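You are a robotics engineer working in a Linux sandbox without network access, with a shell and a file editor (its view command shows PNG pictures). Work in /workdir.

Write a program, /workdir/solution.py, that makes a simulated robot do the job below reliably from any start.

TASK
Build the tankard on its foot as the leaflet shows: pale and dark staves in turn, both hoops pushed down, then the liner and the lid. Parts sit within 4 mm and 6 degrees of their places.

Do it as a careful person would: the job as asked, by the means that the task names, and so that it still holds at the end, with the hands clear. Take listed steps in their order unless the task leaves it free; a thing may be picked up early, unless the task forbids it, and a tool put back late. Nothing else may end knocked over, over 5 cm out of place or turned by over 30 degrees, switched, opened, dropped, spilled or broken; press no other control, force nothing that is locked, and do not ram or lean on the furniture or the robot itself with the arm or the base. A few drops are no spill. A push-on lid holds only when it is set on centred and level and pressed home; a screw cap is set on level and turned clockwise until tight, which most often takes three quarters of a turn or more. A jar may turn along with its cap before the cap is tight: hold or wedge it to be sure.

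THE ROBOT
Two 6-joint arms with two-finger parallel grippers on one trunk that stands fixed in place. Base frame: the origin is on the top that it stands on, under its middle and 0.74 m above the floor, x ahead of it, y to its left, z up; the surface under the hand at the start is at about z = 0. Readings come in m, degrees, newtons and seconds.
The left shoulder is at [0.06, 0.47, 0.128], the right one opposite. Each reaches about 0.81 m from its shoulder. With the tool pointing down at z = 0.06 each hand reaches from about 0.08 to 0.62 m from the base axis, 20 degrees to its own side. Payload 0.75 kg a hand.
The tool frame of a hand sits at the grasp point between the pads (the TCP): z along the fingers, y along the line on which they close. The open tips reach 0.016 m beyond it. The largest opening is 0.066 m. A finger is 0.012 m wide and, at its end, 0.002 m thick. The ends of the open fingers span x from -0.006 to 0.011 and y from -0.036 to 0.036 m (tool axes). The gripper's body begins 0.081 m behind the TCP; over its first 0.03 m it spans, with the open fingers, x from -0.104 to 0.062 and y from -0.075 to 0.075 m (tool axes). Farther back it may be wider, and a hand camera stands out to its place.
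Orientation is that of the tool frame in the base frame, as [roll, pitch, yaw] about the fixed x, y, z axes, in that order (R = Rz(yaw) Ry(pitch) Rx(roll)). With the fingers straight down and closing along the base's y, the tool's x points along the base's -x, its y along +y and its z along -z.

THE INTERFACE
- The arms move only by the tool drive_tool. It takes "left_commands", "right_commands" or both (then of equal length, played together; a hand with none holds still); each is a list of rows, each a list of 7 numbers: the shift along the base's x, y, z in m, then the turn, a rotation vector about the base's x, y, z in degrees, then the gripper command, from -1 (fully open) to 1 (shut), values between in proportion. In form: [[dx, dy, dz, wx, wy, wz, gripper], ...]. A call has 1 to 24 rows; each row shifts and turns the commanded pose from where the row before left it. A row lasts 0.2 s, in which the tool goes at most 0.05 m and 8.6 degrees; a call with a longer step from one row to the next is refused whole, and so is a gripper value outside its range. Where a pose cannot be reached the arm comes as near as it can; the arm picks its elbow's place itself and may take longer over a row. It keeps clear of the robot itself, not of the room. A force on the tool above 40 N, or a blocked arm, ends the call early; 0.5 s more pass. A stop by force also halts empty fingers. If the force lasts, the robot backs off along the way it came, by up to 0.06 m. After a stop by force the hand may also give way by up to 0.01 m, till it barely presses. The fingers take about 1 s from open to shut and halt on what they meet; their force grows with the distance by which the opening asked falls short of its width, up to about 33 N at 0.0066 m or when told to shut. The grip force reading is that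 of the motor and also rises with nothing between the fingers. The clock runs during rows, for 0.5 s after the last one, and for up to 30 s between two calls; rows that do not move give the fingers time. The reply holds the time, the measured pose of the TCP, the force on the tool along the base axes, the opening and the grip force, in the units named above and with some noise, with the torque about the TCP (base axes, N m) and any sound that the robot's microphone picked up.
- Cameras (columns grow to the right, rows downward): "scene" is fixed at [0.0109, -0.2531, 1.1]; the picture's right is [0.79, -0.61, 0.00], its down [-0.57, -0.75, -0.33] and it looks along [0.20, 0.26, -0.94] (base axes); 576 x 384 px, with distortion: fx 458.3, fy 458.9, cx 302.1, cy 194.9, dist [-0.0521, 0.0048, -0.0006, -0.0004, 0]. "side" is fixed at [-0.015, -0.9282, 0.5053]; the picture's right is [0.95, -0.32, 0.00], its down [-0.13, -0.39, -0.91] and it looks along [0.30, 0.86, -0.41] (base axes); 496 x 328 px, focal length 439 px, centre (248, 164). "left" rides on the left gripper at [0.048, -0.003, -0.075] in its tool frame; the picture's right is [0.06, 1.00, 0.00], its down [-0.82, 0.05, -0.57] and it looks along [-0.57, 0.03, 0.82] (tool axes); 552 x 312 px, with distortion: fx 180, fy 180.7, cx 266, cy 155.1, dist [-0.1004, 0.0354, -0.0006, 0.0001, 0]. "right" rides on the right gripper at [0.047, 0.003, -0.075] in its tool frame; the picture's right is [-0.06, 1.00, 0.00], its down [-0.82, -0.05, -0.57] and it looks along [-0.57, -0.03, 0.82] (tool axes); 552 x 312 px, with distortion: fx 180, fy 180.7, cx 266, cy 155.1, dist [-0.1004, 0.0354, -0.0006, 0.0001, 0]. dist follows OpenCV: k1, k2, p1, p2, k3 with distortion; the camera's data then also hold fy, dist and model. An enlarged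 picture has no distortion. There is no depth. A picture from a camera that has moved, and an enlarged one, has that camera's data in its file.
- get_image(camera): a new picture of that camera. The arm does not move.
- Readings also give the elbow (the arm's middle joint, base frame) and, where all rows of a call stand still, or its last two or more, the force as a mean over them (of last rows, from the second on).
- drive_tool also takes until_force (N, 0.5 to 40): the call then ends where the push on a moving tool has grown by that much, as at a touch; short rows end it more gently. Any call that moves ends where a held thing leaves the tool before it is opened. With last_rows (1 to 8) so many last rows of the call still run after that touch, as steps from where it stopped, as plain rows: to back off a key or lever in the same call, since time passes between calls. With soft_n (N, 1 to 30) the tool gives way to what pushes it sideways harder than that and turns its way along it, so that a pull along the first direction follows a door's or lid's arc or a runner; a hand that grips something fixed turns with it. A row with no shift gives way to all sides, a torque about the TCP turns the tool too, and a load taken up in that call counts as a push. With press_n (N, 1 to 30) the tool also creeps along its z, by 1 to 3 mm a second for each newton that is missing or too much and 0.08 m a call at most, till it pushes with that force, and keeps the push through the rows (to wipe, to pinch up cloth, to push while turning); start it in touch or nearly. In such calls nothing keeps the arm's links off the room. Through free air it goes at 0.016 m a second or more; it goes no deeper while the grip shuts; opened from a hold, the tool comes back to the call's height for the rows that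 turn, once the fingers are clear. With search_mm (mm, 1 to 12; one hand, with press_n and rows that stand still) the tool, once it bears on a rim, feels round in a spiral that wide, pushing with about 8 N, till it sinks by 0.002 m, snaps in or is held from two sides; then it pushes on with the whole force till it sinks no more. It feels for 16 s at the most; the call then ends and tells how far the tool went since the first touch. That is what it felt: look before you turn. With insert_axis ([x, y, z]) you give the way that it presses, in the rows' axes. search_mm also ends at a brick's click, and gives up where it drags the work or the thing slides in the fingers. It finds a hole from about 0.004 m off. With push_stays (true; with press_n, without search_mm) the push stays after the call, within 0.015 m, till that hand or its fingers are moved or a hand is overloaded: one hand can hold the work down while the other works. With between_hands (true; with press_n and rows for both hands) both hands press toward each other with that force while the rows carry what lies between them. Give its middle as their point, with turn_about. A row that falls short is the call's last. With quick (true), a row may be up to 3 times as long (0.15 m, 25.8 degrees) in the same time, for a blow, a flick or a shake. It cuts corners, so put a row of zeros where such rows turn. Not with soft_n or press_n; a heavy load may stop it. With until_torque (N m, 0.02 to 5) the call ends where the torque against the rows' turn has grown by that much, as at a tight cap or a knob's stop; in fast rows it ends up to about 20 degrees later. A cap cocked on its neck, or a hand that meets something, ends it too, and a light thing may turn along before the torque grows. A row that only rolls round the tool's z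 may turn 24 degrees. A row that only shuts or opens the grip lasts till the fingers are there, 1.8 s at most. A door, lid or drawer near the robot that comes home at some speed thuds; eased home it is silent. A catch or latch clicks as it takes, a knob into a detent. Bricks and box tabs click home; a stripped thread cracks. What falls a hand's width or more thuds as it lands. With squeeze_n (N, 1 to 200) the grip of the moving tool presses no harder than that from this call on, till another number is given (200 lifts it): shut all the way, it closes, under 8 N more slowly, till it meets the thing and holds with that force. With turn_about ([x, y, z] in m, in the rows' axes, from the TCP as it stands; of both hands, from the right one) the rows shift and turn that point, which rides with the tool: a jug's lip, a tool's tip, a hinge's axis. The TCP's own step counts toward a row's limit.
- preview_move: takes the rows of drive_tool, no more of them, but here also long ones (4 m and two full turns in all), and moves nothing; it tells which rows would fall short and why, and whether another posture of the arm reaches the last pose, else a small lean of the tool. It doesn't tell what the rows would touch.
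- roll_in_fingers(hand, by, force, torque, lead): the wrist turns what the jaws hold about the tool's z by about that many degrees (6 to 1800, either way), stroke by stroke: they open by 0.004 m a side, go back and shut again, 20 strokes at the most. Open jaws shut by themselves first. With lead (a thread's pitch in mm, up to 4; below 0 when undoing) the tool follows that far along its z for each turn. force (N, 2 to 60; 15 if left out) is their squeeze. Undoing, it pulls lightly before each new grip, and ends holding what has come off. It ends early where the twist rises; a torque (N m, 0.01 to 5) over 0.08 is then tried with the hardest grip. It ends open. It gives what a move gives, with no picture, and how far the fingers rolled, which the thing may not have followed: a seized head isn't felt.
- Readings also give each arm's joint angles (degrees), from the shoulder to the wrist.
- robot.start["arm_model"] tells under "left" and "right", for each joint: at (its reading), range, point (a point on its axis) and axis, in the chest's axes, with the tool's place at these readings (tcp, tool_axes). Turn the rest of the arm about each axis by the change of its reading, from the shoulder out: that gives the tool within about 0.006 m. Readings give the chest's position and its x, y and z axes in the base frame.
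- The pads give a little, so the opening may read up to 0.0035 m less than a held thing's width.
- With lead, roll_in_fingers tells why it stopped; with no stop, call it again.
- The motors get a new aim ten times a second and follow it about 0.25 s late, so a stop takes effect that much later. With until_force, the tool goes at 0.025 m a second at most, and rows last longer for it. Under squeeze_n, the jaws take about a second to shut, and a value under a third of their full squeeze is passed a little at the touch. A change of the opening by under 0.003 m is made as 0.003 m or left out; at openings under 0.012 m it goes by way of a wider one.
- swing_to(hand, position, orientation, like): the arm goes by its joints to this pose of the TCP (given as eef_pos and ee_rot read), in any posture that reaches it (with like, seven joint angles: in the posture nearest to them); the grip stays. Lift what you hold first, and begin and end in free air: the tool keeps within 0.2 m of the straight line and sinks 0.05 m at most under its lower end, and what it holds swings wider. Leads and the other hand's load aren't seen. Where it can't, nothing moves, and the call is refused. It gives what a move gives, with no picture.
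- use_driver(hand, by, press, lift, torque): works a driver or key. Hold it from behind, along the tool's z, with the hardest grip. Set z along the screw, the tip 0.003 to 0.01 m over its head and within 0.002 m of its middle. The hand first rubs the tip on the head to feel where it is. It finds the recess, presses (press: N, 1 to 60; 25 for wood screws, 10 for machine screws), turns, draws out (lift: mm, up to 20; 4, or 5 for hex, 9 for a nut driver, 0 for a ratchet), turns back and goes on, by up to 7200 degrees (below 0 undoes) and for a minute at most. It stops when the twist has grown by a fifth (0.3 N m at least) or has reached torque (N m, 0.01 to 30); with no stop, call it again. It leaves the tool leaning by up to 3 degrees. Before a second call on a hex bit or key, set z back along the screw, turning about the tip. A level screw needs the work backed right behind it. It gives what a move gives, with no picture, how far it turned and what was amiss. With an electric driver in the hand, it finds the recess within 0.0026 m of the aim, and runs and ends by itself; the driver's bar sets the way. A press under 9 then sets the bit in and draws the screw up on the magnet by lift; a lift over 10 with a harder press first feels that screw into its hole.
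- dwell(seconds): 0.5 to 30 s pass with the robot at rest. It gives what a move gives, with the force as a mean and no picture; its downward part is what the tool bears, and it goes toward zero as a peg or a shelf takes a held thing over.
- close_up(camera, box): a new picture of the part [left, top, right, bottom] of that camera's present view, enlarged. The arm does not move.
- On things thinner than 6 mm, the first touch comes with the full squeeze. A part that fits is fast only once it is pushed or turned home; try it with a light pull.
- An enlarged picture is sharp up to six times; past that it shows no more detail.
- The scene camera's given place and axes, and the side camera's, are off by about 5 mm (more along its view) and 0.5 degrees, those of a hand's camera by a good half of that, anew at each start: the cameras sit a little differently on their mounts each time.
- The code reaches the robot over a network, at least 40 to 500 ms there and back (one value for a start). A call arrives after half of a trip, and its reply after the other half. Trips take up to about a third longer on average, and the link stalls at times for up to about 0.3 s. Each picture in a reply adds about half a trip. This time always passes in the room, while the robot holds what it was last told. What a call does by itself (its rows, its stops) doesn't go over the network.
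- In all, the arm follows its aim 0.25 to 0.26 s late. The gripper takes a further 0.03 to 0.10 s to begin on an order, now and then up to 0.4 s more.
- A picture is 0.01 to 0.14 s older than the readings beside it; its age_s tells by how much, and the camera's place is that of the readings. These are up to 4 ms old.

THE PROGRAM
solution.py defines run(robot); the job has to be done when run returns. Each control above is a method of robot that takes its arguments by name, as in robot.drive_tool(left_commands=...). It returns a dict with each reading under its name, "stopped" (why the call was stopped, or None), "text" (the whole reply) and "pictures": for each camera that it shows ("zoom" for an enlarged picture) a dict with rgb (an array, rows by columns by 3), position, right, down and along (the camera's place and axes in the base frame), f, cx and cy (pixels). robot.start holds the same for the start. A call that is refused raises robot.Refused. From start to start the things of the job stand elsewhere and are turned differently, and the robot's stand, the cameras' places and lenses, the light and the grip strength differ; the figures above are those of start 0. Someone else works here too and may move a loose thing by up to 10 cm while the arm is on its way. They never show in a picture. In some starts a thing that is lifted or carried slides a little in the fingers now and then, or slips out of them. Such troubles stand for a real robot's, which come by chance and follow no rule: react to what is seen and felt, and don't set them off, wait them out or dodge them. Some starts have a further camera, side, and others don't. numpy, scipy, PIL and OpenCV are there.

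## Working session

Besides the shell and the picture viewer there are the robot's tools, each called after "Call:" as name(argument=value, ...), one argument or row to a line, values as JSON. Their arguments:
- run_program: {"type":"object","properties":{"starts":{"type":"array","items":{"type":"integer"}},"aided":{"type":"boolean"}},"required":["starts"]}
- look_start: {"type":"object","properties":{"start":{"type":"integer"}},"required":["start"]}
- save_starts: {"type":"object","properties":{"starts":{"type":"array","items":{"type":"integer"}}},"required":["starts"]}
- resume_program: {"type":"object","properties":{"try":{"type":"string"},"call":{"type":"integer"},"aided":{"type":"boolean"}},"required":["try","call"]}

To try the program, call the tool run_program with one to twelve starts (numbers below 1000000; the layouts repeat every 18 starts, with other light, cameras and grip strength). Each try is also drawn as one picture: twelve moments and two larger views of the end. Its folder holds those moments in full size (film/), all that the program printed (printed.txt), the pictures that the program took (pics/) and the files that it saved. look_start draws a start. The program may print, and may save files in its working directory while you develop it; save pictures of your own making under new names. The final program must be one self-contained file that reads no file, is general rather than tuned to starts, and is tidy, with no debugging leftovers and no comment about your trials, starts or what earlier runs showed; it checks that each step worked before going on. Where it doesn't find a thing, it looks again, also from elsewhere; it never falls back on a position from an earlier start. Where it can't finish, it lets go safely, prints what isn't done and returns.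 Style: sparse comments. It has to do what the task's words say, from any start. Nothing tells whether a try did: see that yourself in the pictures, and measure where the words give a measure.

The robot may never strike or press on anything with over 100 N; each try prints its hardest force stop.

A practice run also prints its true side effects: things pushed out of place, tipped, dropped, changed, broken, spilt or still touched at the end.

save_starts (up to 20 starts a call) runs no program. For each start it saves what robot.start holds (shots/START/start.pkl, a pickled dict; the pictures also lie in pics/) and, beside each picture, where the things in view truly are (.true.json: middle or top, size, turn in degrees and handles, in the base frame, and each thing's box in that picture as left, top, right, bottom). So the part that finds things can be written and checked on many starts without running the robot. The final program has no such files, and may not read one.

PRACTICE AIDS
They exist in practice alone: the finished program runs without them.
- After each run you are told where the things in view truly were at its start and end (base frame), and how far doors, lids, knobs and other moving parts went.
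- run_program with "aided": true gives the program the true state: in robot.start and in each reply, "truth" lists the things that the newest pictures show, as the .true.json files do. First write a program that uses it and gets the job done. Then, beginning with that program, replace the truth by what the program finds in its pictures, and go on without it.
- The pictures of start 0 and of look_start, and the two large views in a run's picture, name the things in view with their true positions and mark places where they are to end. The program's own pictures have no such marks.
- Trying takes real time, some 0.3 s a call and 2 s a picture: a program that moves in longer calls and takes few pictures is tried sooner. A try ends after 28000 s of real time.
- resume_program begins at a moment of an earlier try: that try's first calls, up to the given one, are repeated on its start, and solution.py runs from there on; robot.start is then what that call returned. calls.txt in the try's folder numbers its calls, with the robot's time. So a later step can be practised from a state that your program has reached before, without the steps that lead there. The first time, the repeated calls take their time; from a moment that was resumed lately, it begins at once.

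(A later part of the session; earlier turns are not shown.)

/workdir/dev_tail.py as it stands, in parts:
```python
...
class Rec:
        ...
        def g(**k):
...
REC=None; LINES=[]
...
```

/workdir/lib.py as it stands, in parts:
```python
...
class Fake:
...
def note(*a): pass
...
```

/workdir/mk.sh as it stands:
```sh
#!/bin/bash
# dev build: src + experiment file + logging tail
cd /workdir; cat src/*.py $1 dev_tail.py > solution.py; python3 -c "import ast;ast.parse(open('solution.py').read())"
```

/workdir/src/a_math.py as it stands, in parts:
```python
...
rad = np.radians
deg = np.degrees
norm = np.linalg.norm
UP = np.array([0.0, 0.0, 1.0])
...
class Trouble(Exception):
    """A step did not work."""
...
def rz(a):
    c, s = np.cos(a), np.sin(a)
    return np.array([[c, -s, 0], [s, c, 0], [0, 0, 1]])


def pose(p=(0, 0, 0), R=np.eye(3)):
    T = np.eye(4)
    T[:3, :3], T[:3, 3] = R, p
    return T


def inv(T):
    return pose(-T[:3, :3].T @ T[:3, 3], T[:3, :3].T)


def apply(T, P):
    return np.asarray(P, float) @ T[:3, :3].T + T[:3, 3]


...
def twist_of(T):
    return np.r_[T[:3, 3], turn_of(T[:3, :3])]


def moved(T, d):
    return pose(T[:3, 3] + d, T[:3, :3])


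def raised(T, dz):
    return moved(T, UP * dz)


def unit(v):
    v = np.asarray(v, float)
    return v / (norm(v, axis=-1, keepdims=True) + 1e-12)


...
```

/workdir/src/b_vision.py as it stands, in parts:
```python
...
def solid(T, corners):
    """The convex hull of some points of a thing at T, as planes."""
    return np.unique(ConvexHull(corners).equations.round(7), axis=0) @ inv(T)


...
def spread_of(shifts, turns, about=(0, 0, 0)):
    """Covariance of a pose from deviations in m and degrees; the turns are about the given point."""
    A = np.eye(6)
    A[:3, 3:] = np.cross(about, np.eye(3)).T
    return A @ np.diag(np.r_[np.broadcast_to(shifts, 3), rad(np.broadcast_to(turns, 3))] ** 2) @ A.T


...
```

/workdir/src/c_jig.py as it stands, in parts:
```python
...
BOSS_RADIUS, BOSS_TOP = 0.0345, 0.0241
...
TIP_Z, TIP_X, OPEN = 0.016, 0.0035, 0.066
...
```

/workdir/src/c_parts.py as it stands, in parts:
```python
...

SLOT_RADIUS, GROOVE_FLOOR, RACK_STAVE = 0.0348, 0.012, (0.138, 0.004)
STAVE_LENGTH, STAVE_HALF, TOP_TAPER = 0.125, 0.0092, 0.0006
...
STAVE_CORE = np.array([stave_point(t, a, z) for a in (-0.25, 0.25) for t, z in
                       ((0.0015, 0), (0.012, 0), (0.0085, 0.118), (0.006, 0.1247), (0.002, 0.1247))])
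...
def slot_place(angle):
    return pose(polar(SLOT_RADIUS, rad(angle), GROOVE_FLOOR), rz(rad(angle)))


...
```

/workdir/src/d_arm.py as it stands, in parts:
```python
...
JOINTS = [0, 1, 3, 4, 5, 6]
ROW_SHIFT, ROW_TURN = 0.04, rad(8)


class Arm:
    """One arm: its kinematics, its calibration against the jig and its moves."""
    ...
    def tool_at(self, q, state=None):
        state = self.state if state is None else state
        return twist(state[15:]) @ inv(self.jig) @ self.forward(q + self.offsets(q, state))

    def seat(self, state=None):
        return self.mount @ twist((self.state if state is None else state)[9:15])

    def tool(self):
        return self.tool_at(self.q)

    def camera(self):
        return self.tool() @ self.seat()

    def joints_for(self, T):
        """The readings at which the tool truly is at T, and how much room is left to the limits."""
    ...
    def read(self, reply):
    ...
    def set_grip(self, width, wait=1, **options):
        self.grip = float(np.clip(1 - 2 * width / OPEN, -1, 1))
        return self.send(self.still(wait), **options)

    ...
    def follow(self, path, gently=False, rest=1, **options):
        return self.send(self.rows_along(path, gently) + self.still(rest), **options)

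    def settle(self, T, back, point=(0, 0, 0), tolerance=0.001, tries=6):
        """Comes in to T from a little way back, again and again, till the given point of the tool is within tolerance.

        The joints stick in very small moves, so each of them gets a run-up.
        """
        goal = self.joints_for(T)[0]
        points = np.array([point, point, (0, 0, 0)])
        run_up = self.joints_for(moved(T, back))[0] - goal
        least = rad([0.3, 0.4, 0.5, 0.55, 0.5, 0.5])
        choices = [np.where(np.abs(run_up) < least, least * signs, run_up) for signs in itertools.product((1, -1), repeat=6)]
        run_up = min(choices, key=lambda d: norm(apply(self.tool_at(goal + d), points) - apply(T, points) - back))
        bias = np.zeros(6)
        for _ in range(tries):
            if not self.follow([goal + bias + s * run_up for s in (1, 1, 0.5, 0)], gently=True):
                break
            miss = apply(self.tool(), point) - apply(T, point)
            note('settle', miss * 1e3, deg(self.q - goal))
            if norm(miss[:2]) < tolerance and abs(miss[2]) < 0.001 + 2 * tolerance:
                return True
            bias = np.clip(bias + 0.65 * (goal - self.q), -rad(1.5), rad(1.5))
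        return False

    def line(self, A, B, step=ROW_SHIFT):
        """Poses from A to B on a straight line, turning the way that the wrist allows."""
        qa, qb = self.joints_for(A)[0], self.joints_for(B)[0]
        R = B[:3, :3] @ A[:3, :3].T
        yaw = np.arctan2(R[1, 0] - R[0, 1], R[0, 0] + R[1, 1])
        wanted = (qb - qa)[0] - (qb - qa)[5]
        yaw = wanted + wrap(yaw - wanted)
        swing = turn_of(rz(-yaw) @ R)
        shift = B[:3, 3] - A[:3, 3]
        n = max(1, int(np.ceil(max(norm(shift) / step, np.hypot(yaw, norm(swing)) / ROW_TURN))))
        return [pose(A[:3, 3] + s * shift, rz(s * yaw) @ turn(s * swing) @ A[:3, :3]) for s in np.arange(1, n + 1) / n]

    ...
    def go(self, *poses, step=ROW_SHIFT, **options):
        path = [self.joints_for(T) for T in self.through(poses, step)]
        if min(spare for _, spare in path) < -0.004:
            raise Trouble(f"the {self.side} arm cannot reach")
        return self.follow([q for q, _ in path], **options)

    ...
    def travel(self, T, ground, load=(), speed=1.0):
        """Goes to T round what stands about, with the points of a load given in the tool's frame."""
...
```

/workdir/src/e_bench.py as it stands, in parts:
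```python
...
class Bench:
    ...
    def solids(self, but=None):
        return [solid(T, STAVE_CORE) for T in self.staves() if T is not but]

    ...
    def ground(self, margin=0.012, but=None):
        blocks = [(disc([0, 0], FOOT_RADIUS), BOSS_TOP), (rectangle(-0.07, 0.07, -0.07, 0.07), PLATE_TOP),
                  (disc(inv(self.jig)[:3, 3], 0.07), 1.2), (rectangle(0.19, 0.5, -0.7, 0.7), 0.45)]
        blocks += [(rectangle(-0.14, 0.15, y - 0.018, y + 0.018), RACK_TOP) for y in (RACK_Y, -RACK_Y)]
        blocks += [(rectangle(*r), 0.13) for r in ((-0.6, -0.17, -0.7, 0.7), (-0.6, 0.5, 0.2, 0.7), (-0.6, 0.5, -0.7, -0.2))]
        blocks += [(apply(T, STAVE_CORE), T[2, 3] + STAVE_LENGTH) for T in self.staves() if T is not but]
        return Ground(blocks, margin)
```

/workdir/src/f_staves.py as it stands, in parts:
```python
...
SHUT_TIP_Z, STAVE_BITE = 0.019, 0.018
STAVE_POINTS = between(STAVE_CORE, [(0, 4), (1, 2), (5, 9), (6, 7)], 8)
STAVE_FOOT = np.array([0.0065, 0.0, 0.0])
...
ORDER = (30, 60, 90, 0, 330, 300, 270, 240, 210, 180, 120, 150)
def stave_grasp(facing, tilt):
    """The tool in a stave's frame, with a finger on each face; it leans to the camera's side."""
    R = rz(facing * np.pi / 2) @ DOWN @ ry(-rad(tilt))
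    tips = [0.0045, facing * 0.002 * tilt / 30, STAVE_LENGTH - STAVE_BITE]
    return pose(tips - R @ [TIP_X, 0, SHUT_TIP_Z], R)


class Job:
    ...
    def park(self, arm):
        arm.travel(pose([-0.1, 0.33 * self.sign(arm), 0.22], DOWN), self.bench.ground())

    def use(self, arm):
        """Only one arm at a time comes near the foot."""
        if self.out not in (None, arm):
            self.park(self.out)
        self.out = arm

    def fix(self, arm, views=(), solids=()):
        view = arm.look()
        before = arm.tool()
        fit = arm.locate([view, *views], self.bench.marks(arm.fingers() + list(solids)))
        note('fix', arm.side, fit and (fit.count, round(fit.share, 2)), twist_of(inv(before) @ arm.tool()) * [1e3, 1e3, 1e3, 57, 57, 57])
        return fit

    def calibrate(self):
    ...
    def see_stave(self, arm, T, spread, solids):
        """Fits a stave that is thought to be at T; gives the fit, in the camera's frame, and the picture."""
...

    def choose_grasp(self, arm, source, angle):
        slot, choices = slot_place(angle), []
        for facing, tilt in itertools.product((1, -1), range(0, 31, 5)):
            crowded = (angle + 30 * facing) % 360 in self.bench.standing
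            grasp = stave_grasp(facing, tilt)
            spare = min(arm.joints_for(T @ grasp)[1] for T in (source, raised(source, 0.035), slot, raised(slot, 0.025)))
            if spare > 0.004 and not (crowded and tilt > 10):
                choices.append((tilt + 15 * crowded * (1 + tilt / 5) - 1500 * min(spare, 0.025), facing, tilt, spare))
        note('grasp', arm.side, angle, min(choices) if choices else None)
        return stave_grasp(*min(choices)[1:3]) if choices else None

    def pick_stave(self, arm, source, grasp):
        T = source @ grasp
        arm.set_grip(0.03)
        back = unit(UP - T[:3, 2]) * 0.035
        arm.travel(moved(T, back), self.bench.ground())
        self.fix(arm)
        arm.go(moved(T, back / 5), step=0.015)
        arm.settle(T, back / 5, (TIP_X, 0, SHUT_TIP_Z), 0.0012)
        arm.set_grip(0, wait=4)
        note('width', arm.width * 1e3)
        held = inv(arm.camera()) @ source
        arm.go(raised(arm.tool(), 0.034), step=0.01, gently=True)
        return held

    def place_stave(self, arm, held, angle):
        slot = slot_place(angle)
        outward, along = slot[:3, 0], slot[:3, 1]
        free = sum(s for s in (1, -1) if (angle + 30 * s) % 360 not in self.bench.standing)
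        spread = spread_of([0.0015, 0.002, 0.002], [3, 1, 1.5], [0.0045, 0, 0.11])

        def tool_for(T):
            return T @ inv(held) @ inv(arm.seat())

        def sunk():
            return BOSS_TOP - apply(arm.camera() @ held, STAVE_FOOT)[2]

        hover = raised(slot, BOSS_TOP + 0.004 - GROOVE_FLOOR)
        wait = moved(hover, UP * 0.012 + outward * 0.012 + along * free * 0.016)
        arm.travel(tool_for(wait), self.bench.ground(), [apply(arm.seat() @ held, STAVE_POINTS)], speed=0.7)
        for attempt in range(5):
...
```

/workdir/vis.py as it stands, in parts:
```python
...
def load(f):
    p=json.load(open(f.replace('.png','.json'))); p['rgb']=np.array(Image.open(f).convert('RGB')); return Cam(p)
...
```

```bash
cd /workdir && python3 - <<'E'
import re
p='src/c_parts.py'; s=open(p).read()
s=s.replace("0.0348, 0.012, (0.138","0.0348, 0.008, (0.138"); open(p,'w').write(s)
p='src/d_arm.py'; s=open(p).read()
a=s.index("    def settle(self"); b=s.index("    def line(self")
s=s[:a]+'''    def sunk_to(self, q, point, z):
        """The readings at which the shoulder alone has brought this point of the tool to height z."""
        here, there = (apply(self.tool_at(q + d * SHOULDER), point)[2] for d in (0, 0.01))
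        return q + SHOULDER * 0.01 * (z - here) / (there - here)

    def settle(self, T, point, above, back, tolerance, tries=7):
        """Stops above T so that the shoulder alone will bring this point of the tool down within tolerance.

        The joints stick in very small moves, so they come in with a run-up from back, as often as it takes.
        """
        target = apply(T, point)
        goal = self.sunk_to(self.joints_for(T)[0], point, target[2] + above)
        points, hover = np.array([point, point, (0, 0, 0)]), self.tool_at(goal)
        run_up = self.joints_for(moved(hover, back))[0] - goal
        choices = [np.where(np.abs(run_up) < RUN_UP, RUN_UP * s, run_up) for s in itertools.product((1, -1), repeat=6)]
        run_up = min(choices, key=lambda d: norm(apply(self.tool_at(goal + d), points) - apply(hover, points) - back))
        bias, count, active = np.zeros(6), np.ones(6), np.ones(6, bool)
        for _ in range(tries):
            if not self.follow([np.where(active, goal + bias + s * run_up, self.q) for s in (1, 1, 0.5, 0)], gently=True):
                return False
            miss = apply(self.tool_at(self.sunk_to(self.q, point, target[2])), point) - target
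            ahead, aside = np.abs(miss @ rz(self.q[0])[:, :2]) > tolerance
            note('settle', miss @ rz(self.q[0]) * 1e3, (apply(self.tool(), point) - target)[2] * 1e3, deg(self.q - goal), active * 1)
            if not (ahead or aside):
                return True
            count += active
            bias = bias + active * (goal - self.q).clip(-rad(1), rad(1)) / np.minimum(count, 3)
            active = np.array([aside, ahead, ahead, aside, ahead, aside])
        return False

    def sink(self, point, z, **options):
        q = self.sunk_to(self.q, point, z)
        return self.follow(np.linspace(self.q, q, 2 + int(abs(q - self.q)[1] / rad(0.4)))[1:], gently=True, **options)

'''+s[b:]
s=s.replace("ROW_SHIFT, ROW_TURN = 0.04, rad(8)\n","ROW_SHIFT, ROW_TURN = 0.04, rad(8)\nSHOULDER = np.eye(6)[1]\nRUN_UP = rad([0.35, 0.5, 0.9, 0.8, 0.9, 0.6])\n")
open(p,'w').write(s)

p='src/f_staves.py'; s=open(p).read()
a=s.index("    def choose_grasp(self")
s=s[:a]+'''    def choose_grasp(self, arm, source, angle):
        """The cost and the grasp with which this arm takes a stave from source to a slot, or None."""
        slot, choices = slot_place(angle), []
        for facing, tilt in itertools.product((1, -1), range(0, 31, 5)):
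            crowded = any(T is not source and a == (angle + 30 * facing) % 360 for a, T in self.bench.standing.items())
            grasp = stave_grasp(facing, tilt)
            spare = min(arm.joints_for(T @ grasp)[1] for T in (source, raised(source, 0.035), slot, raised(slot, 0.03)))
            if spare > 0.003 and not (crowded and tilt > 10):
                choices.append((tilt + 15 * crowded * (1 + tilt / 5) + 1500 * max(0.025 - spare, 0), facing, tilt))
        return (min(choices)[0], stave_grasp(*min(choices)[1:])) if choices else None

    def plan_stave(self, angle):
        """Which stave goes to a slot, and its legs as (arm, slot, grasp). Out of reach, it waits in a free slot."""
        side = 1 if angle % 60 == 0 else -1
        arm, other = self.arms[side], self.arms[-side]
        direct, relayed = [], []
        for key, source in self.bench.racked.items():
            if key[0] == side:
                hard = 12 * key[1]
                if found := self.choose_grasp(arm, source, angle):
                    direct.append((found[0] - hard, key, [(arm, angle, found[1])]))
                for via in set(ORDER) - set(self.bench.standing) - {angle}:
                    first, second = self.choose_grasp(arm, source, via), self.choose_grasp(other, slot_place(via), angle)
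                    if first and second:
                        near = sum((via + d) % 360 in self.bench.standing for d in (30, -30))
                        relayed.append((first[0] + second[0] + 50 * near - hard, key, [(arm, via, first[1]), (other, angle, second[1])]))
        if not direct + relayed:
            raise Trouble(f"no stave can be brought to the slot at {angle} degrees")
        return min(direct or relayed, key=lambda plan: plan[0])[1:]

    def pick_stave(self, arm, source, grasp):
        T, tips = source @ grasp, (TIP_X, 0, SHUT_TIP_Z)
        arm.set_grip(0.03)
        back = unit(UP - T[:3, 2]) * 0.035
        arm.travel(moved(T, back), self.bench.ground())
        self.fix(arm)
        arm.go(moved(T, back / 4), step=0.015)
        arm.settle(T, tips, 0, back / 5, 0.001)
        if apply(arm.tool(), tips)[2] - apply(T, tips)[2] > 0.003:
            arm.sink(tips, apply(T, tips)[2])
        arm.set_grip(0, wait=4)
        note('width', arm.width * 1e3, (apply(arm.tool(), tips) - apply(T, tips)) * 1e3)
        held = inv(arm.camera()) @ source
        arm.go(raised(arm.tool(), 0.034), step=0.01, gently=True)
        return held

    def place_stave(self, arm, held, angle):
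        slot = slot_place(angle)
        outward, along = slot[:3, 0], slot[:3, 1]
        free = sum(s for s in (1, -1) if (angle + 30 * s) % 360 not in self.bench.standing)
        spread = spread_of([0.0015, 0.002, 0.002], [3, 1, 1.5], [0.0045, 0, 0.11])

        def tool_for(T):
            return T @ inv(held) @ inv(arm.seat())

        def foot():
            return apply(inv(slot) @ arm.camera() @ held, STAVE_FOOT) - STAVE_FOOT

        depth = BOSS_TOP - GROOVE_FLOOR
        mouth = moved(slot, UP * depth + along * free * 0.0008)
        wait = moved(mouth, UP * 0.016 + outward * (0.012 if free else 0.02) + along * free * 0.016)
        arm.travel(tool_for(wait), self.bench.ground(), [apply(arm.seat() @ held, STAVE_POINTS)], speed=0.7)
        for attempt in range(5):
            fit, view = self.see_stave(arm, arm.camera() @ held, spread, self.bench.solids())
            held = fit.T
            self.fix(arm, [view], [solid(arm.camera() @ held, STAVE_CORE)])
            point = apply(arm.seat() @ held, STAVE_FOOT)
            back = UP * 0.004 + outward * (0.004 if free else 0.008) + along * free * 0.004
            arm.go(tool_for(moved(mouth, back + UP * 0.008)), step=0.01)
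            arm.settle(tool_for(mouth), point, 0.007, back, 0.0006)
            q = arm.q
            arm.sink(point, BOSS_TOP - 0.007, rest=2)
            note('entry', foot() * 1e3, deg(arm.q - q))
            if foot()[2] < depth - 0.003:
                break
            arm.go(raised(arm.tool(), 0.008), tool_for(wait), step=0.01, gently=True)
        for push in range(3):
            arm.go(tool_for(moved(slot, -UP * (0.001 + 0.003 * push) - along * free * 0.0004)), step=0.004, rest=2)
            note('seat', foot() * 1e3, twist_of(inv(slot) @ arm.camera() @ held)[3:] * 57, arm.force)
            if foot()[2] < 0.0015:
                break
        arm.set_grip(0.024, wait=3)
        T = arm.tool()
        arm.go(moved(T, unit(UP - T[:3, 2]) * 0.035), step=0.012, gently=True)
        fit, view = self.see_stave(arm, slot, spread_of([0.0005, 0.0015, 0.004], 1.5), self.bench.solids())
        self.bench.standing[angle] = slot

    def build_staves(self):
        for angle in ORDER:
            key, legs = self.plan_stave(angle)
            note('PLAN', angle, key, [(a.side, v, round(deg(np.arccos(-g[2, 2])))) for a, v, g in legs])
            shelf = self.bench.racked
            for arm, slot, grasp in legs:
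                self.use(arm)
                held = self.pick_stave(arm, shelf[key], grasp)
                del shelf[key]
                self.place_stave(arm, held, slot)
                shelf, key = self.bench.standing, slot
'''
open(p,'w').write(s)
E
cat > t4.py <<'E'
exec(open('/workdir/lib.py').read())
import time
rng=np.random.default_rng(int(sys.argv[1]))
for n in (16,13,0,6,2,1):
    job=Job(Fake(n))
    import json
    th=json.load(open(f'shots/{n}/pics/000_scene.true.json'))['things']
    x=np.mean([t['centre'][0] for t in th if t['name']=='pale stave'])
    J=pose([{16:.27,13:.27,0:.32,6:.32,2:.37,1:.37}[n],{16:-.04,13:.01,0:-.04,6:.01,2:-.04,1:.01}[n],0])
    for a in job.arms.values():
        a.jig=J; a.state[:6]=rng.normal(size=6)*rad([1.5,1.5,2,2,2,2])*(sys.argv[1]!='0')
    out=[];t=time.time()
    for angle in ORDER:
        try: key,legs=job.plan_stave(angle)
        except Trouble as e: out.append(f'FAIL{angle}'); job.bench.standing[angle]=slot_place(angle); continue
        out.append(f'{angle}:k{key[1]}'+''.join(f' {a.side[0]}{v if len(legs)>1 else ""}/{round(deg(np.arccos(-g[2,2])))}' for a,v,g in legs))
        del job.bench.racked[key]; job.bench.standing[angle]=slot_place(angle)
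    print(n,J[:2,3],' | '.join(out),round(time.time()-t))
print(deg(job.arms[1].limits).T)
E
python3 t4.py 0; python3 t4.py 1
```

```text
16 [ 0.27 -0.04] 30:k5 r/0 | 60:k5 l/0 | 90:k4 r/0 | 0:k4 l/15 | 330:k3 r/0 | 300:k3 l150/0 r300/0 | 270:k2 r/0 | 240:k2 l/10 | 210:k1 r/0 | 180:k1 l/0 | 120:k0 l/0 | 150:k0 r/0 4
13 [0.27 0.01] 30:k5 r/15 | 60:k5 l/0 | 90:k4 r/10 | 0:k4 l/0 | 330:k3 r/0 | 300:k3 l/0 | 270:k2 r/0 | 240:k2 l/0 | 210:k1 r/0 | 180:k1 l/0 | 120:k0 l/0 | 150:k0 r/0 4
0 [ 0.32 -0.04] 30:k5 r/5 | 60:k5 l/0 | 90:k4 r/0 | 0:k4 l/20 | 330:k3 r/0 | 300:k3 l150/5 r300/0 | 270:k2 r/0 | 240:k2 l150/5 r240/0 | 210:k1 r/0 | 180:k1 l/0 | 120:k0 l/0 | 150:k0 r/0 3
6 [0.32 0.01] 30:k5 r/30 | 60:k5 l/0 | 90:k4 r180/0 l90/0 | 0:k4 l/10 | 330:k3 r/5 | 300:k3 l210/5 r300/0 | 270:k2 r/0 | 240:k2 l/0 | 210:k1 r/0 | 180:k1 l/0 | 120:k0 l/0 | 150:k0 r/5 4
2 [ 0.37 -0.04] 30:k5 r/25 | 60:k5 l/10 | 90:k4 r/10 | 0:k4 l/30 | 330:k3 r/0 | 300:k3 l180/15 r300/0 | 270:k2 r/0 | 240:k2 l180/15 r240/0 | 210:k1 r/0 | 180:k1 l/10 | 120:k0 l150/10 r120/5 | 150:k0 r/0 3
1 [0.37 0.01] 30:k5 r0/25 l30/20 | 60:k5 l/0 | 90:k4 r150/10 l90/0 | 0:k4 l/20 | 330:k3 r/10 | 300:k3 l210/10 r300/0 | 270:k2 r/0 | 240:k2 l/10 | 210:k1 r/5 | 180:k1 l/0 | 120:k0 l/0 | 150:k0 r/10 3
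[[-175. -104.    2. -175. -105. -175.]
 [ 175.   70.  178.  175.  126.  175.]]
16 [ 0.27 -0.04] 30:k5 r/0 | 60:k5 l/0 | 90:k4 r/0 | 0:k4 l/15 | 330:k3 r/0 | 300:k3 l150/0 r300/0 | 270:k2 r/0 | 240:k2 l/10 | 210:k1 r/0 | 180:k1 l/0 | 120:k0 l/0 | 150:k0 r/0 4
13 [0.27 0.01] 30:k5 r/15 | 60:k5 l/0 | 90:k4 r/10 | 0:k4 l/0 | 330:k3 r/0 | 300:k3 l/0 | 270:k2 r/0 | 240:k2 l/0 | 210:k1 r/0 | 180:k1 l/0 | 120:k0 l/0 | 150:k0 r/0 4
0 [ 0.32 -0.04] 30:k5 r/5 | 60:k5 l/0 | 90:k4 r/0 | 0:k4 l/20 | 330:k3 r/0 | 300:k3 l150/5 r300/0 | 270:k2 r/0 | 240:k2 l150/5 r240/0 | 210:k1 r/0 | 180:k1 l/0 | 120:k0 l/0 | 150:k0 r/0 3
6 [0.32 0.01] 30:k5 r/30 | 60:k5 l/0 | 90:k4 r180/0 l90/0 | 0:k4 l/10 | 330:k3 r/5 | 300:k3 l210/5 r300/0 | 270:k2 r/0 | 240:k2 l/0 | 210:k1 r/0 | 180:k1 l/0 | 120:k0 l/0 | 150:k0 r/5 3
2 [ 0.37 -0.04] 30:k5 r/30 | 60:k5 l/10 | 90:k4 r/10 | 0:k4 l/30 | 330:k3 r/0 | 300:k3 l180/15 r300/0 | 270:k2 r/0 | 240:k2 l180/15 r240/0 | 210:k1 r/0 | 180:k1 l/10 | 120:k0 l150/10 r120/5 | 150:k0 r/0 4
1 [0.37 0.01] 30:k5 r0/25 l30/20 | 60:k5 l/0 | 90:k4 r150/10 l90/0 | 0:k4 l/20 | 330:k3 r/10 | 300:k3 l210/10 r300/0 | 270:k2 r/0 | 240:k2 l/10 | 210:k1 r/5 | 180:k1 l/0 | 120:k0 l/0 | 150:k0 r/10 4
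[[-175. -104.    2. -175. -105. -175.]
 [ 175.   70.  178.  175.  126.  175.]]
```

```bash
cd /workdir && cat > e6.py <<'E'

def main(robot):
    job=Job(robot); job.calibrate()
    try:
        job.build_staves()
        job.park(job.out)
    finally:
        save_job(job)
E
cat >> dev_tail.py <<'E'
def save_job(job,name='job.pkl'):
    def flat(o):
        return {k:(flat(v) if isinstance(v,View) else v) for k,v in o.__dict__.items() if k not in('robot','rgb')}
    d=dict(n=REC.n,arms={s:flat(a) for s,a in job.arms.items()},bench=flat(job.bench),out=job.out and job.out.side)
    pickle.dump(d,open(name,'wb'))
def load_job(robot,blob):
    import base64
    d=pickle.loads(base64.b64decode(blob))
    def make(c,x):
        o=c.__new__(c); o.__dict__.update(x); return o
    job=Job.__new__(Job); job.robot=robot; job.bench=make(Bench,d['bench']); job.arms={}; job.out=None
    for s,x in d['arms'].items():
        a=job.arms[s]=make(Arm,x); a.lens=make(View,x['lens']); a.robot=robot
        if a.side==d['out']: job.out=a
    return job
E
./mk.sh e6.py
```

```text
(no output)
```

Call:
run_program(
  starts=[0,1],
)

```text
start 0: the program ran to its end; ended at 566 s after 324 calls; force stops 0; side effects: none; picture: runs/013_start0/film.png
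truly, at the start (base frame, m): pale stave middle [0.212, 0.105, 0.067], turned -180.0 degrees; pale stave middle [0.257, 0.105, 0.067], turned -180.0 degrees; pale stave middle [0.302, 0.105, 0.067], turned -180.0 degrees; pale stave middle [0.347, 0.105, 0.067], turned -180.0 degrees; pale stave middle [0.392, 0.105, 0.067], turned -180.0 degrees; pale stave middle [0.437, 0.105, 0.067], turned -180.0 degrees; dark stave middle [0.213, -0.184, 0.067], turned 0.0 degrees; dark stave middle [0.258, -0.184, 0.067], turned 0.0 degrees; dark stave middle [0.303, -0.184, 0.067], turned 0.0 degrees; dark stave middle [0.348, -0.184, 0.067], turned 0.0 degrees; dark stave middle [0.393, -0.184, 0.067], turned 0.0 degrees; dark stave middle [0.438, -0.184, 0.067], turned 0.0 degrees; plain hoop middle [0.119, 0.286, 0.008], turned 166.0 degrees; handle hoop middle [0.339, -0.383, 0.016], turned -160.0 degrees; steel liner middle [0.329, 0.244, 0.064], turned 71.0 degrees; tankard lid middle [0.498, -0.362, 0.022], turned -164.0 degrees
truly, at the end (base frame, m): pale stave middle [0.3, -0.004, 0.071], turned -150.0 degrees; pale stave middle [0.278, -0.042, 0.071], turned -89.0 degrees; pale stave middle [0.3, -0.076, 0.071], turned -30.0 degrees; pale stave middle [0.343, -0.075, 0.071], turned 31.0 degrees; pale stave middle [0.361, -0.039, 0.071], turned 91.0 degrees; pale stave middle [0.34, -0.004, 0.071], turned 150.0 degrees; dark stave middle [0.283, -0.021, 0.071], turned -120.0 degrees; dark stave middle [0.284, -0.062, 0.071], turned -59.0 degrees; dark stave middle [0.322, -0.082, 0.071], turned 0.0 degrees; dark stave middle [0.357, -0.059, 0.071], turned 61.0 degrees; dark stave middle [0.32, 0.001, 0.071], turned 180.0 degrees; dark stave middle [0.355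, -0.019, 0.071], turned 120.0 degrees; plain hoop middle [0.119, 0.286, 0.008], turned 166.0 degrees; handle hoop middle [0.339, -0.383, 0.016], turned -160.0 degrees; steel liner middle [0.329, 0.244, 0.064], turned 71.0 degrees; tankard lid middle [0.498, -0.362, 0.022], turned -164.0 degrees

start 1: the program ran to its end; ended at 806 s after 406 calls; force stops 0; side effects: none; picture: runs/013_start1/film.png
truly, at the start (base frame, m): pale stave middle [0.262, 0.155, 0.067], turned -180.0 degrees; pale stave middle [0.307, 0.155, 0.067], turned -180.0 degrees; pale stave middle [0.352, 0.155, 0.067], turned -180.0 degrees; pale stave middle [0.397, 0.155, 0.067], turned -180.0 degrees; pale stave middle [0.442, 0.155, 0.067], turned -180.0 degrees; pale stave middle [0.487, 0.155, 0.067], turned -180.0 degrees; dark stave middle [0.263, -0.134, 0.067], turned 0.0 degrees; dark stave middle [0.308, -0.134, 0.067], turned 0.0 degrees; dark stave middle [0.353, -0.134, 0.067], turned 0.0 degrees; dark stave middle [0.398, -0.134, 0.067], turned 0.0 degrees; dark stave middle [0.443, -0.134, 0.067], turned 0.0 degrees; dark stave middle [0.488, -0.134, 0.067], turned 0.0 degrees; plain hoop middle [0.223, 0.038, 0.008], turned -59.0 degrees; handle hoop middle [0.248, -0.372, 0.016], turned 132.0 degrees; steel liner middle [0.41, 0.252, 0.064], turned -153.0 degrees; tankard lid middle [0.452, -0.326, 0.022], turned -80.0 degrees
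truly, at the end (base frame, m): pale stave middle [0.349, 0.047, 0.071], turned -150.0 degrees; pale stave middle [0.328, 0.009, 0.071], turned -89.0 degrees; pale stave middle [0.349, -0.026, 0.071], turned -29.0 degrees; pale stave middle [0.392, -0.025, 0.071], turned 30.0 degrees; pale stave middle [0.411, 0.011, 0.071], turned 90.0 degrees; pale stave middle [0.391, 0.046, 0.071], turned 150.0 degrees; dark stave middle [0.333, 0.03, 0.071], turned -120.0 degrees; dark stave middle [0.334, -0.011, 0.071], turned -59.0 degrees; dark stave middle [0.371, -0.031, 0.071], turned 1.0 degrees; dark stave middle [0.406, -0.009, 0.071], turned 60.0 degrees; dark stave middle [0.371, 0.052, 0.071], turned -179.0 degrees; dark stave middle [0.406, 0.031, 0.071], turned 120.0 degrees; plain hoop middle [0.223, 0.038, 0.008], turned -59.0 degrees; handle hoop middle [0.248, -0.372, 0.016], turned 132.0 degrees; steel liner middle [0.41, 0.252, 0.064], turned -153.0 degrees; tankard lid middle [0.452, -0.326, 0.022], turned -80.0 degrees
```

```bash
cd /workdir; ls runs; for d in runs/013*; do tail -1 $d/calls.txt; done
```

```text
002_start0
003_start8
004_start16
005_start16
006_start1
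006_start16
007_start16
008_start16
009_start16
010_start16
011_start0
012_start0
013_start0
013_start1
324 566.4 s drive_tool
406 805.8 s drive_tool
```

```bash
cd /workdir; grep -v ' fix ' runs/013_start0/log.txt | cut -c1-150; ls -la --time-style=full-iso runs/013_start0/log.txt runs/013_start1/log.txt
```

```text
[25] PLAN 30 (-1, 5) [('right', 30, 5)]
[30] settle [-0.31  0.6   0.  ] -0.53 [-0.04 -0.17  0.37  0.25 -0.37 -0.25] [1 1 1 1 1 1]
[31] width 7.70 [-0.36  0.02 -1.32]
[35] stave 105 0.78 [-0.24  0.26 -0.31  0.03  0.2   0.17]
[38] settle [ 0.88 -0.54 -0.  ] 0.13 [ 0.15  0.7   0.04 -0.35 -0.2   0.39] [1 1 1 1 1 1]
[39] settle [-1.48 -0.27 -0.  ] 2.14 [ 0.2   1.02 -0.91 -0.38  0.93  0.5 ] [0 1 1 0 1 0]
[40] settle [-0.13 -0.42 -0.  ] 4.25 [ 0.22  0.42 -0.25 -0.44  0.19  0.6 ] [0 1 1 0 1 0]
[41] entry [-1.5  -1.53  4.78] [-0.02  1.28  0.68 -0.03 -0.6  -0.  ]
[42] seat [-0.61 -1.71 -0.18] [-0.38  0.23 -0.51] [11.8 16.8  8. ]
[45] stave 102 0.74 [-0.79 -1.89 -1.19 -0.28 -0.08  0.99]
[45] PLAN 60 (1, 5) [('left', 60, 0)]
[53] settle [-0.19  1.56  0.  ] -4.06 [ 0.11  0.31  0.24  0.14 -0.19  0.03] [1 1 1 1 1 1]
[54] settle [-0.16  0.39  0.  ] -5.27 [ 0.04  0.3   0.48  0.02 -0.44 -0.  ] [1 0 0 1 0 1]
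[55] width 7.70 [ 0.14  0.53 -5.47]
[58] stave 112 0.87 [ 0.19 -0.53  0.5  -0.12  0.18 -0.25]
[61] settle [-0.4 -0.1  0. ] 7.33 [-0.16 -0.02 -0.02  0.25  0.09  0.07] [1 1 1 1 1 1]
[62] entry [ 0.07  1.67 10.72] [ 0.16  1.65 -0.6  -0.33  0.3   0.  ]
[63] seat [-0.23  1.   -0.18] [ 0.31 -0.11 -0.09] [ 12.3 -22.4   7.3]
[66] stave 68 0.71 [ 0.24  1.51 -0.72 -0.25 -0.    0.96]
[66] PLAN 90 (-1, 4) [('right', 90, 0)]
[73] settle [-0.42  0.14 -0.  ] 0.99 [-0.   -0.04 -0.13  0.04  0.28 -0.02] [1 1 1 1 1 1]
[74] width 7.70 [-0.4  -0.13  0.69]
[78] stave 98 0.76 [ 0.01  0.44 -0.17  0.06  0.17 -0.23]
[81] settle [-0.21 -1.11  0.  ] 6.07 [ 0.05  0.4  -0.53 -0.28  0.43  0.26] [1 1 1 1 1 1]
[82] settle [0.21 0.45 0.  ] 6.27 [ 0.11  0.03  0.1  -0.1  -0.11  0.39] [1 0 0 1 0 1]
[83] entry [-0.57  1.29 11.52] [-0.04  1.12  0.06  0.02 -0.04  0.02]
[84] seat [-0.31 -0.12  0.62] [ 0.09  0.18 -0.29] [10.9 20.6  8. ]
[87] stave 77 0.88 [-0.03 -0.57  3.65  0.34 -0.15 -0.82]
[87] PLAN 0 (1, 4) [('left', 0, 20)]
[94] settle [-0.14  0.07  0.  ] -0.15 [ 0.06 -0.2   0.36 -0.07 -0.43 -0.07] [1 1 1 1 1 1]
[95] width 7.70 [-0.1   0.07 -0.35]
[98] stave 106 0.80 [ 0.09 -0.79  0.17 -0.22  0.1   0.3 ]
[101] settle [ 0.23  1.52 -0.  ] 2.88 [ 0.17  0.55 -0.27 -0.06  0.21  0.22] [1 1 1 1 1 1]
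[102] settle [ 0.73  0.28 -0.  ] 2.88 [-0.01  0.33  0.15  0.04 -0.24  0.19] [1 0 0 1 0 1]
[103] settle [-1.18  0.12  0.  ] -0.32 [ 0.1   0.56  0.26 -0.16  0.01 -0.12] [0 1 1 0 1 0]
[104] settle [ 0.08  0.03 -0.  ] 2.97 [ 0.09  0.63 -0.42 -0.15  0.32 -0.05] [0 1 1 0 1 0]
[105] entry [-0.42  0.58  5.59] [-0.02  1.03  0.54  0.11 -0.54 -0.3 ]
[106] seat [ 0.13 -1.25  0.58] [-0.2   0.05 -0.3 ] [ 13.8 -19.5   7.1]
[109] stave 73 0.76 [ 0.11 -0.65  0.65  0.04 -0.21 -0.5 ]
[109] PLAN 330 (-1, 3) [('right', 330, 0)]
[115] settle [-0.06  0.   -0.  ] 1.83 [-0.04 -0.21 -0.06  0.07  0.1  -0.03] [1 1 1 1 1 1]
[116] width 7.70 [-0.2  -0.18 -0.07]
[119] stave 105 0.81 [-0.42  0.48  0.04  0.12  0.26  1.11]
[122] settle [-0.61  1.57  0.  ] 6.68 [ 0.04  0.33 -0.49  0.21  0.51  0.27] [1 1 1 1 1 1]
[123] settle [ 0.01 -0.13  0.  ] 6.60 [ 0.06 -0.09  0.23 -0.12 -0.19  0.18] [1 1 1 1 1 1]
[124] entry [-0.92 -1.8  11.57] [ 0.02  1.48 -0.36  0.13  0.32 -0.29]
[125] seat [-0.7  -0.51  0.24] [-0.17  0.03  0.03] [11.1 16.2  6.1]
[128] stave 102 0.89 [-0.05 -1.68 -0.4   0.03  0.07 -0.19]
[128] PLAN 300 (1, 3) [('left', 150, 5), ('right', 300, 0)]
[135] settle [ 0.36  1.05 -0.  ] 1.71 [ 0.04  0.   -0.35  0.19  0.31 -0.06] [1 1 1 1 1 1]
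[136] settle [ 0.32 -0.22 -0.  ] 0.60 [-0.04  0.02 -0.15  0.03  0.09 -0.03] [1 0 0 1 0 1]
[137] width 7.70 [-0.25  0.69 -1.11]
[140] stave 100 0.78 [ 0.01  0.1  -0.11 -0.1   0.34  0.93]
[143] settle [-1.84  0.9   0.  ] 7.41 [ 0.06 -0.2   0.27  0.06  0.12 -0.06] [1 1 1 1 1 1]
[144] settle [-0.12 -0.22  0.  ] 6.68 [-0.06  0.07 -0.06  0.06  0.06 -0.17] [1 1 1 1 1 1]
[145] entry [-0.11  0.63 13.37] [ 0.04  1.14 -0.22 -0.13 -0.01  0.46]
[147] stave 107 0.80 [ 0.05 -0.13  0.03 -0.02 -0.13  0.81]
[150] settle [-1.43  0.62  0.  ] 6.78 [-0.1  -0.38  0.71  0.27 -0.28  0.2 ] [1 1 1 1 1 1]
[151] settle [-0.84  0.53  0.  ] 6.69 [-0.04  0.23 -0.37  0.17  0.42 -0.29] [1 1 1 1 1 1]
[152] settle [-0.37 -0.38  0.  ] 6.97 [ 0.16  0.16 -0.25 -0.33  0.27  0.15] [0 1 1 0 1 0]
[153] entry [-0.1  -0.25 11.08] [ 0.    1.35 -0.13  0.1  -0.13  0.01]
[154] seat [ 0.2  -1.06  0.05] [-0.11 -0.12  0.17] [  9.9 -20.2   7.7]
[157] stave 109 0.80 [ 0.64 -0.9   0.81 -0.03  0.04 -0.58]
[163] settle [-0.01  1.06  0.  ] -1.91 [ 0.13  0.29 -0.13 -0.03  0.14  0.21] [1 1 1 1 1 1]
[164] settle [0.26 0.8  0.  ] -4.74 [-0.03  0.36  0.29  0.28 -0.38 -0.09] [1 0 0 1 0 1]
[165] width 7.70 [-1.11 -0.08 -4.92]
[169] stave 100 0.78 [ 1.04 -1.39  0.27 -0.09 -0.01 -0.47]
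[172] settle [0.55 0.06 0.  ] 7.65 [ 0.06 -0.12  0.07 -0.09 -0.16  0.1 ] [1 1 1 1 1 1]
[173] entry [-0.37  0.69 10.75] [-0.03  1.53  0.02 -0.02 -0.4   0.49]
[174] seat [-0.03 -0.9  -0.46] [-0.2  -0.2  -0.18] [ 6.6 10.7 15.1]
[177] stave 70 0.73 [ 0.1  -1.58 -0.54  0.18  0.17 -1.61]
[177] PLAN 270 (-1, 2) [('right', 270, 0)]
[182] settle [-0.71  0.71  0.  ] -0.86 [ 0.3  -0.02  0.21 -0.34 -0.09  0.28] [1 1 1 1 1 1]
[183] width 7.70 [-0.91  0.13 -1.25]
[186] stave 111 0.83 [ 0.   -0.16 -0.98  0.02 -0.07 -0.05]
[189] settle [ 0.16 -0.04  0.01] 7.79 [ 0.16 -0.04 -0.07 -0.24  0.04  0.24] [1 1 1 1 1 1]
[190] entry [-1.25 -0.02  9.29] [ 0.06  1.81 -0.03 -0.07 -0.47  0.07]
[191] seat [ 0.95 -1.63 -0.55] [-0.03 -0.26 -0.28] [5.8 9.  0.2]
[194] stave 70 0.73 [ 0.44 -1.25  4.87 -1.19  0.1   0.51]
[194] PLAN 240 (1, 2) [('left', 150, 5), ('right', 240, 0)]
[202] settle [-0.15 -0.01  0.  ] -0.30 [-0.06 -0.19  0.34  0.12 -0.38  0.09] [1 1 1 1 1 1]
[203] width 7.70 [-0.04  0.29 -1.29]
[206] stave 98 0.78 [-0.11  0.16  0.13  0.06  0.27  0.37]
[209] settle [-0.25  0.45  0.  ] 6.41 [ 0.04  0.18 -0.21  0.02  0.2  -0.07] [1 1 1 1 1 1]
[210] entry [-0.31 -0.78 11.32] [ 0.06  1.2  -0.   -0.04 -0.17  0.03]
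[211] seat [ 0.21 -0.52  0.5 ] [-0.21 -0.18 -0.06] [ 10.2 -20.7   9.4]
[214] stave 112 0.82 [ 0.53 -0.52  0.79  0.12 -0.09  0.3 ]
[220] settle [-0.53  1.17  0.  ] -2.07 [-0.    0.27 -0.06  0.31  0.2  -0.02] [1 1 1 1 1 1]
[221] settle [-0.2   0.92  0.  ] -4.65 [ 0.13  0.28  0.43 -0.05 -0.4   0.05] [1 0 0 1 0 1]
[222] width 7.70 [-1.44 -0.43 -4.93]
[225] stave 103 0.80 [ 0.58  0.17  0.12  1.17  0.32 -0.71]
[228] settle [ 0.32 -1.42  0.01] 8.46 [ 0.21 -0.02 -0.25 -0.56  0.17  0.85] [1 1 1 1 1 1]
[229] settle [-0.57  3.75  0.  ] 7.47 [ 0.09  0.1  -0.24  0.55  0.31 -0.67] [1 0 0 1 0 1]
[230] settle [-0.43 -0.14  0.01] 7.73 [ 0.09  0.08 -0.26 -0.16  0.31  0.42] [1 0 0 1 0 1]
[231] entry [ 1.26 -0.24 11.  ] [-0.06  1.61 -0.02  0.   -0.05 -0.01]
[232] seat [ 0.41  0.38 -0.08] [-0.07 -0.29  0.23] [ 8.4 14.1  4.5]
[235] stave 70 0.73 [-0.1   0.47  0.27 -0.09  0.09 -0.25]
[235] PLAN 210 (-1, 1) [('right', 210, 0)]
[240] settle [0.2  1.01 0.  ] -0.05 [ 0.43  0.17 -0.19 -0.43  0.21  0.65] [1 1 1 1 1 1]
[241] settle [-0.46  0.33  0.  ] -1.27 [ 0.25  0.16  0.06 -0.33  0.04 -0.15] [1 0 0 1 0 1]
[242] width 7.70 [-0.57 -0.23 -1.38]
[245] stave 103 0.77 [ 0.5   0.07 -0.26  0.09 -0.14  0.35]
[248] settle [-0.4  -0.76  0.  ] 5.50 [ 0.1   0.31 -0.18 -0.28  0.23  0.27] [1 1 1 1 1 1]
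[249] settle [-0.19  0.62  0.  ] 5.56 [ 0.14  0.3  -0.19 -0.09  0.2   0.28] [1 0 0 1 0 1]
[250] settle [-0.7  -0.09 -0.  ] 4.57 [ 0.06  0.21  0.14 -0.1  -0.    0.13] [1 0 0 1 0 1]
[251] settle [0.48 1.11 0.  ] 7.52 [ 0.    0.42 -0.76  0.19  0.59  0.15] [0 1 1 0 1 0]
[252] settle [ 0.41 -0.02 -0.  ] 3.57 [ 0.13  0.41  0.02 -0.19 -0.09  0.17] [1 0 0 1 0 1]
[253] entry [ 1.18 -0.55  9.13] [-0.08  1.17  0.19  0.19 -0.17 -0.06]
[254] seat [ 0.37 -0.18 -0.13] [ 0.08 -0.2   0.  ] [ 7.2 14.3  4.5]
[257] stave 66 0.69 [ 0.41  0.18 -0.15  0.19 -0.07  2.39]
[257] PLAN 180 (1, 1) [('left', 180, 0)]
[264] settle [ 0.56 -0.76 -0.  ] 2.09 [-0.06 -0.15 -0.19 -0.1   0.11 -0.06] [1 1 1 1 1 1]
[265] width 7.70 [ 0.45 -0.47  0.9 ]
[268] stave 111 0.86 [-0.27 -0.13  1.25  0.02 -0.02 -0.07]
[271] settle [-0.06 -0.63  0.  ] 6.19 [-0.06 -0.19  0.52 -0.01 -0.34 -0.07] [1 1 1 1 1 1]
[272] settle [ 0.28 -0.37  0.  ] 6.68 [-0.13  0.09 -0.11  0.16  0.02  0.06] [1 0 0 1 0 1]
[273] entry [ 0.43 -0.56 11.89] [-0.06  0.71  0.77  0.07 -0.62 -0.02]
[274] seat [-0.58  1.12  2.78] [0.45 0.45 0.  ] [ 10.1 -21.6  10.5]
[275] seat [-0.61  1.49  2.61] [0.61 0.05 0.2 ] [-9.4 22.5 -1.1]
[276] seat [-1.38  4.67  2.51] [ 1.15  0.54 -0.09] [  7.1 -16.1  22.3]
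[279] stave 65 0.68 [ 0.03 -0.41  1.78  0.11 -0.1   0.13]
[279] PLAN 120 (1, 0) [('left', 120, 0)]
[285] settle [ 1.07 -0.43 -0.  ] 0.83 [-0.07  0.18 -0.42  0.01  0.27  0.17] [1 1 1 1 1 1]
[286] settle [-0.1  -0.96 -0.  ] 0.72 [-0.18 -0.26  0.21  0.09 -0.25  0.25] [0 1 1 0 1 0]
[287] width 7.70 [-1.15 -0.19 -1.37]
[290] stave 98 0.73 [-0.27  0.13  0.66  0.29 -0.05  0.54]
[293] settle [-1.17 -0.94  0.  ] 6.41 [-0.12  0.14 -0.13  0.02  0.3  -0.01] [1 1 1 1 1 1]
[294] settle [-0.07 -0.95  0.  ] 6.57 [-0.04 -0.14  0.33 -0.11 -0.23  0.27] [1 1 1 1 1 1]
[295] settle [-0.28  0.3   0.  ] 6.42 [-0.06  0.25 -0.33  0.15  0.29 -0.17] [1 0 0 1 0 1]
[296] entry [ 0.48  0.96 10.03] [ 0.07  1.31  0.06 -0.21 -0.23  0.43]
[297] seat [-0.85  0.38  0.93] [ 0.18  0.17 -0.18] [  9.7 -20.3   9. ]
[300] stave 78 0.81 [-0.05  0.76  2.7   0.63 -0.06 -0.94]
[300] PLAN 150 (-1, 0) [('right', 150, 0)]
[307] settle [0.19 1.15 0.  ] -0.73 [ 0.4   0.1   0.03 -0.3  -0.1   0.85] [1 1 1 1 1 1]
[308] settle [-0.03  0.15  0.  ] -2.96 [ 0.12  0.25  0.31 -0.15 -0.42 -0.22] [1 0 0 1 0 1]
[309] width 7.70 [-0.56 -0.44 -3.28]
[313] stave 109 0.84 [ 1.07  0.15  0.17  0.02 -0.26  0.71]
[316] settle [-0.28  1.24 -0.  ] 3.11 [ 0.03  0.73 -0.47  0.17  0.44  0.06] [1 1 1 1 1 1]
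[317] settle [ 0.46  0.88 -0.  ] 3.28 [-0.06  0.45 -0.05  0.25 -0.05 -0.05] [1 0 0 1 0 1]
[318] settle [ 0.19 -0.53 -0.  ] 3.42 [ 0.16  0.39  0.03 -0.34 -0.06  0.17] [1 0 0 1 0 1]
[319] entry [0.24 2.03 5.83] [-0.17  1.51  0.09  0.43 -0.08 -0.24]
[320] seat [-0.05  0.79  0.12] [ 0.12 -0.07  0.12] [ 7.7 15.8  7.8]
[323] stave 84 0.88 [ 0.37  1.85  0.04  0.08 -0.12  1.71]
-rw-r--r-- 1 agent agent 12516 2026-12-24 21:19:25.180810810 +0000 runs/013_start0/log.txt
-rw-r--r-- 1 agent agent 17731 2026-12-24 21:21:56.149310131 +0000 runs/013_start1/log.txt
```

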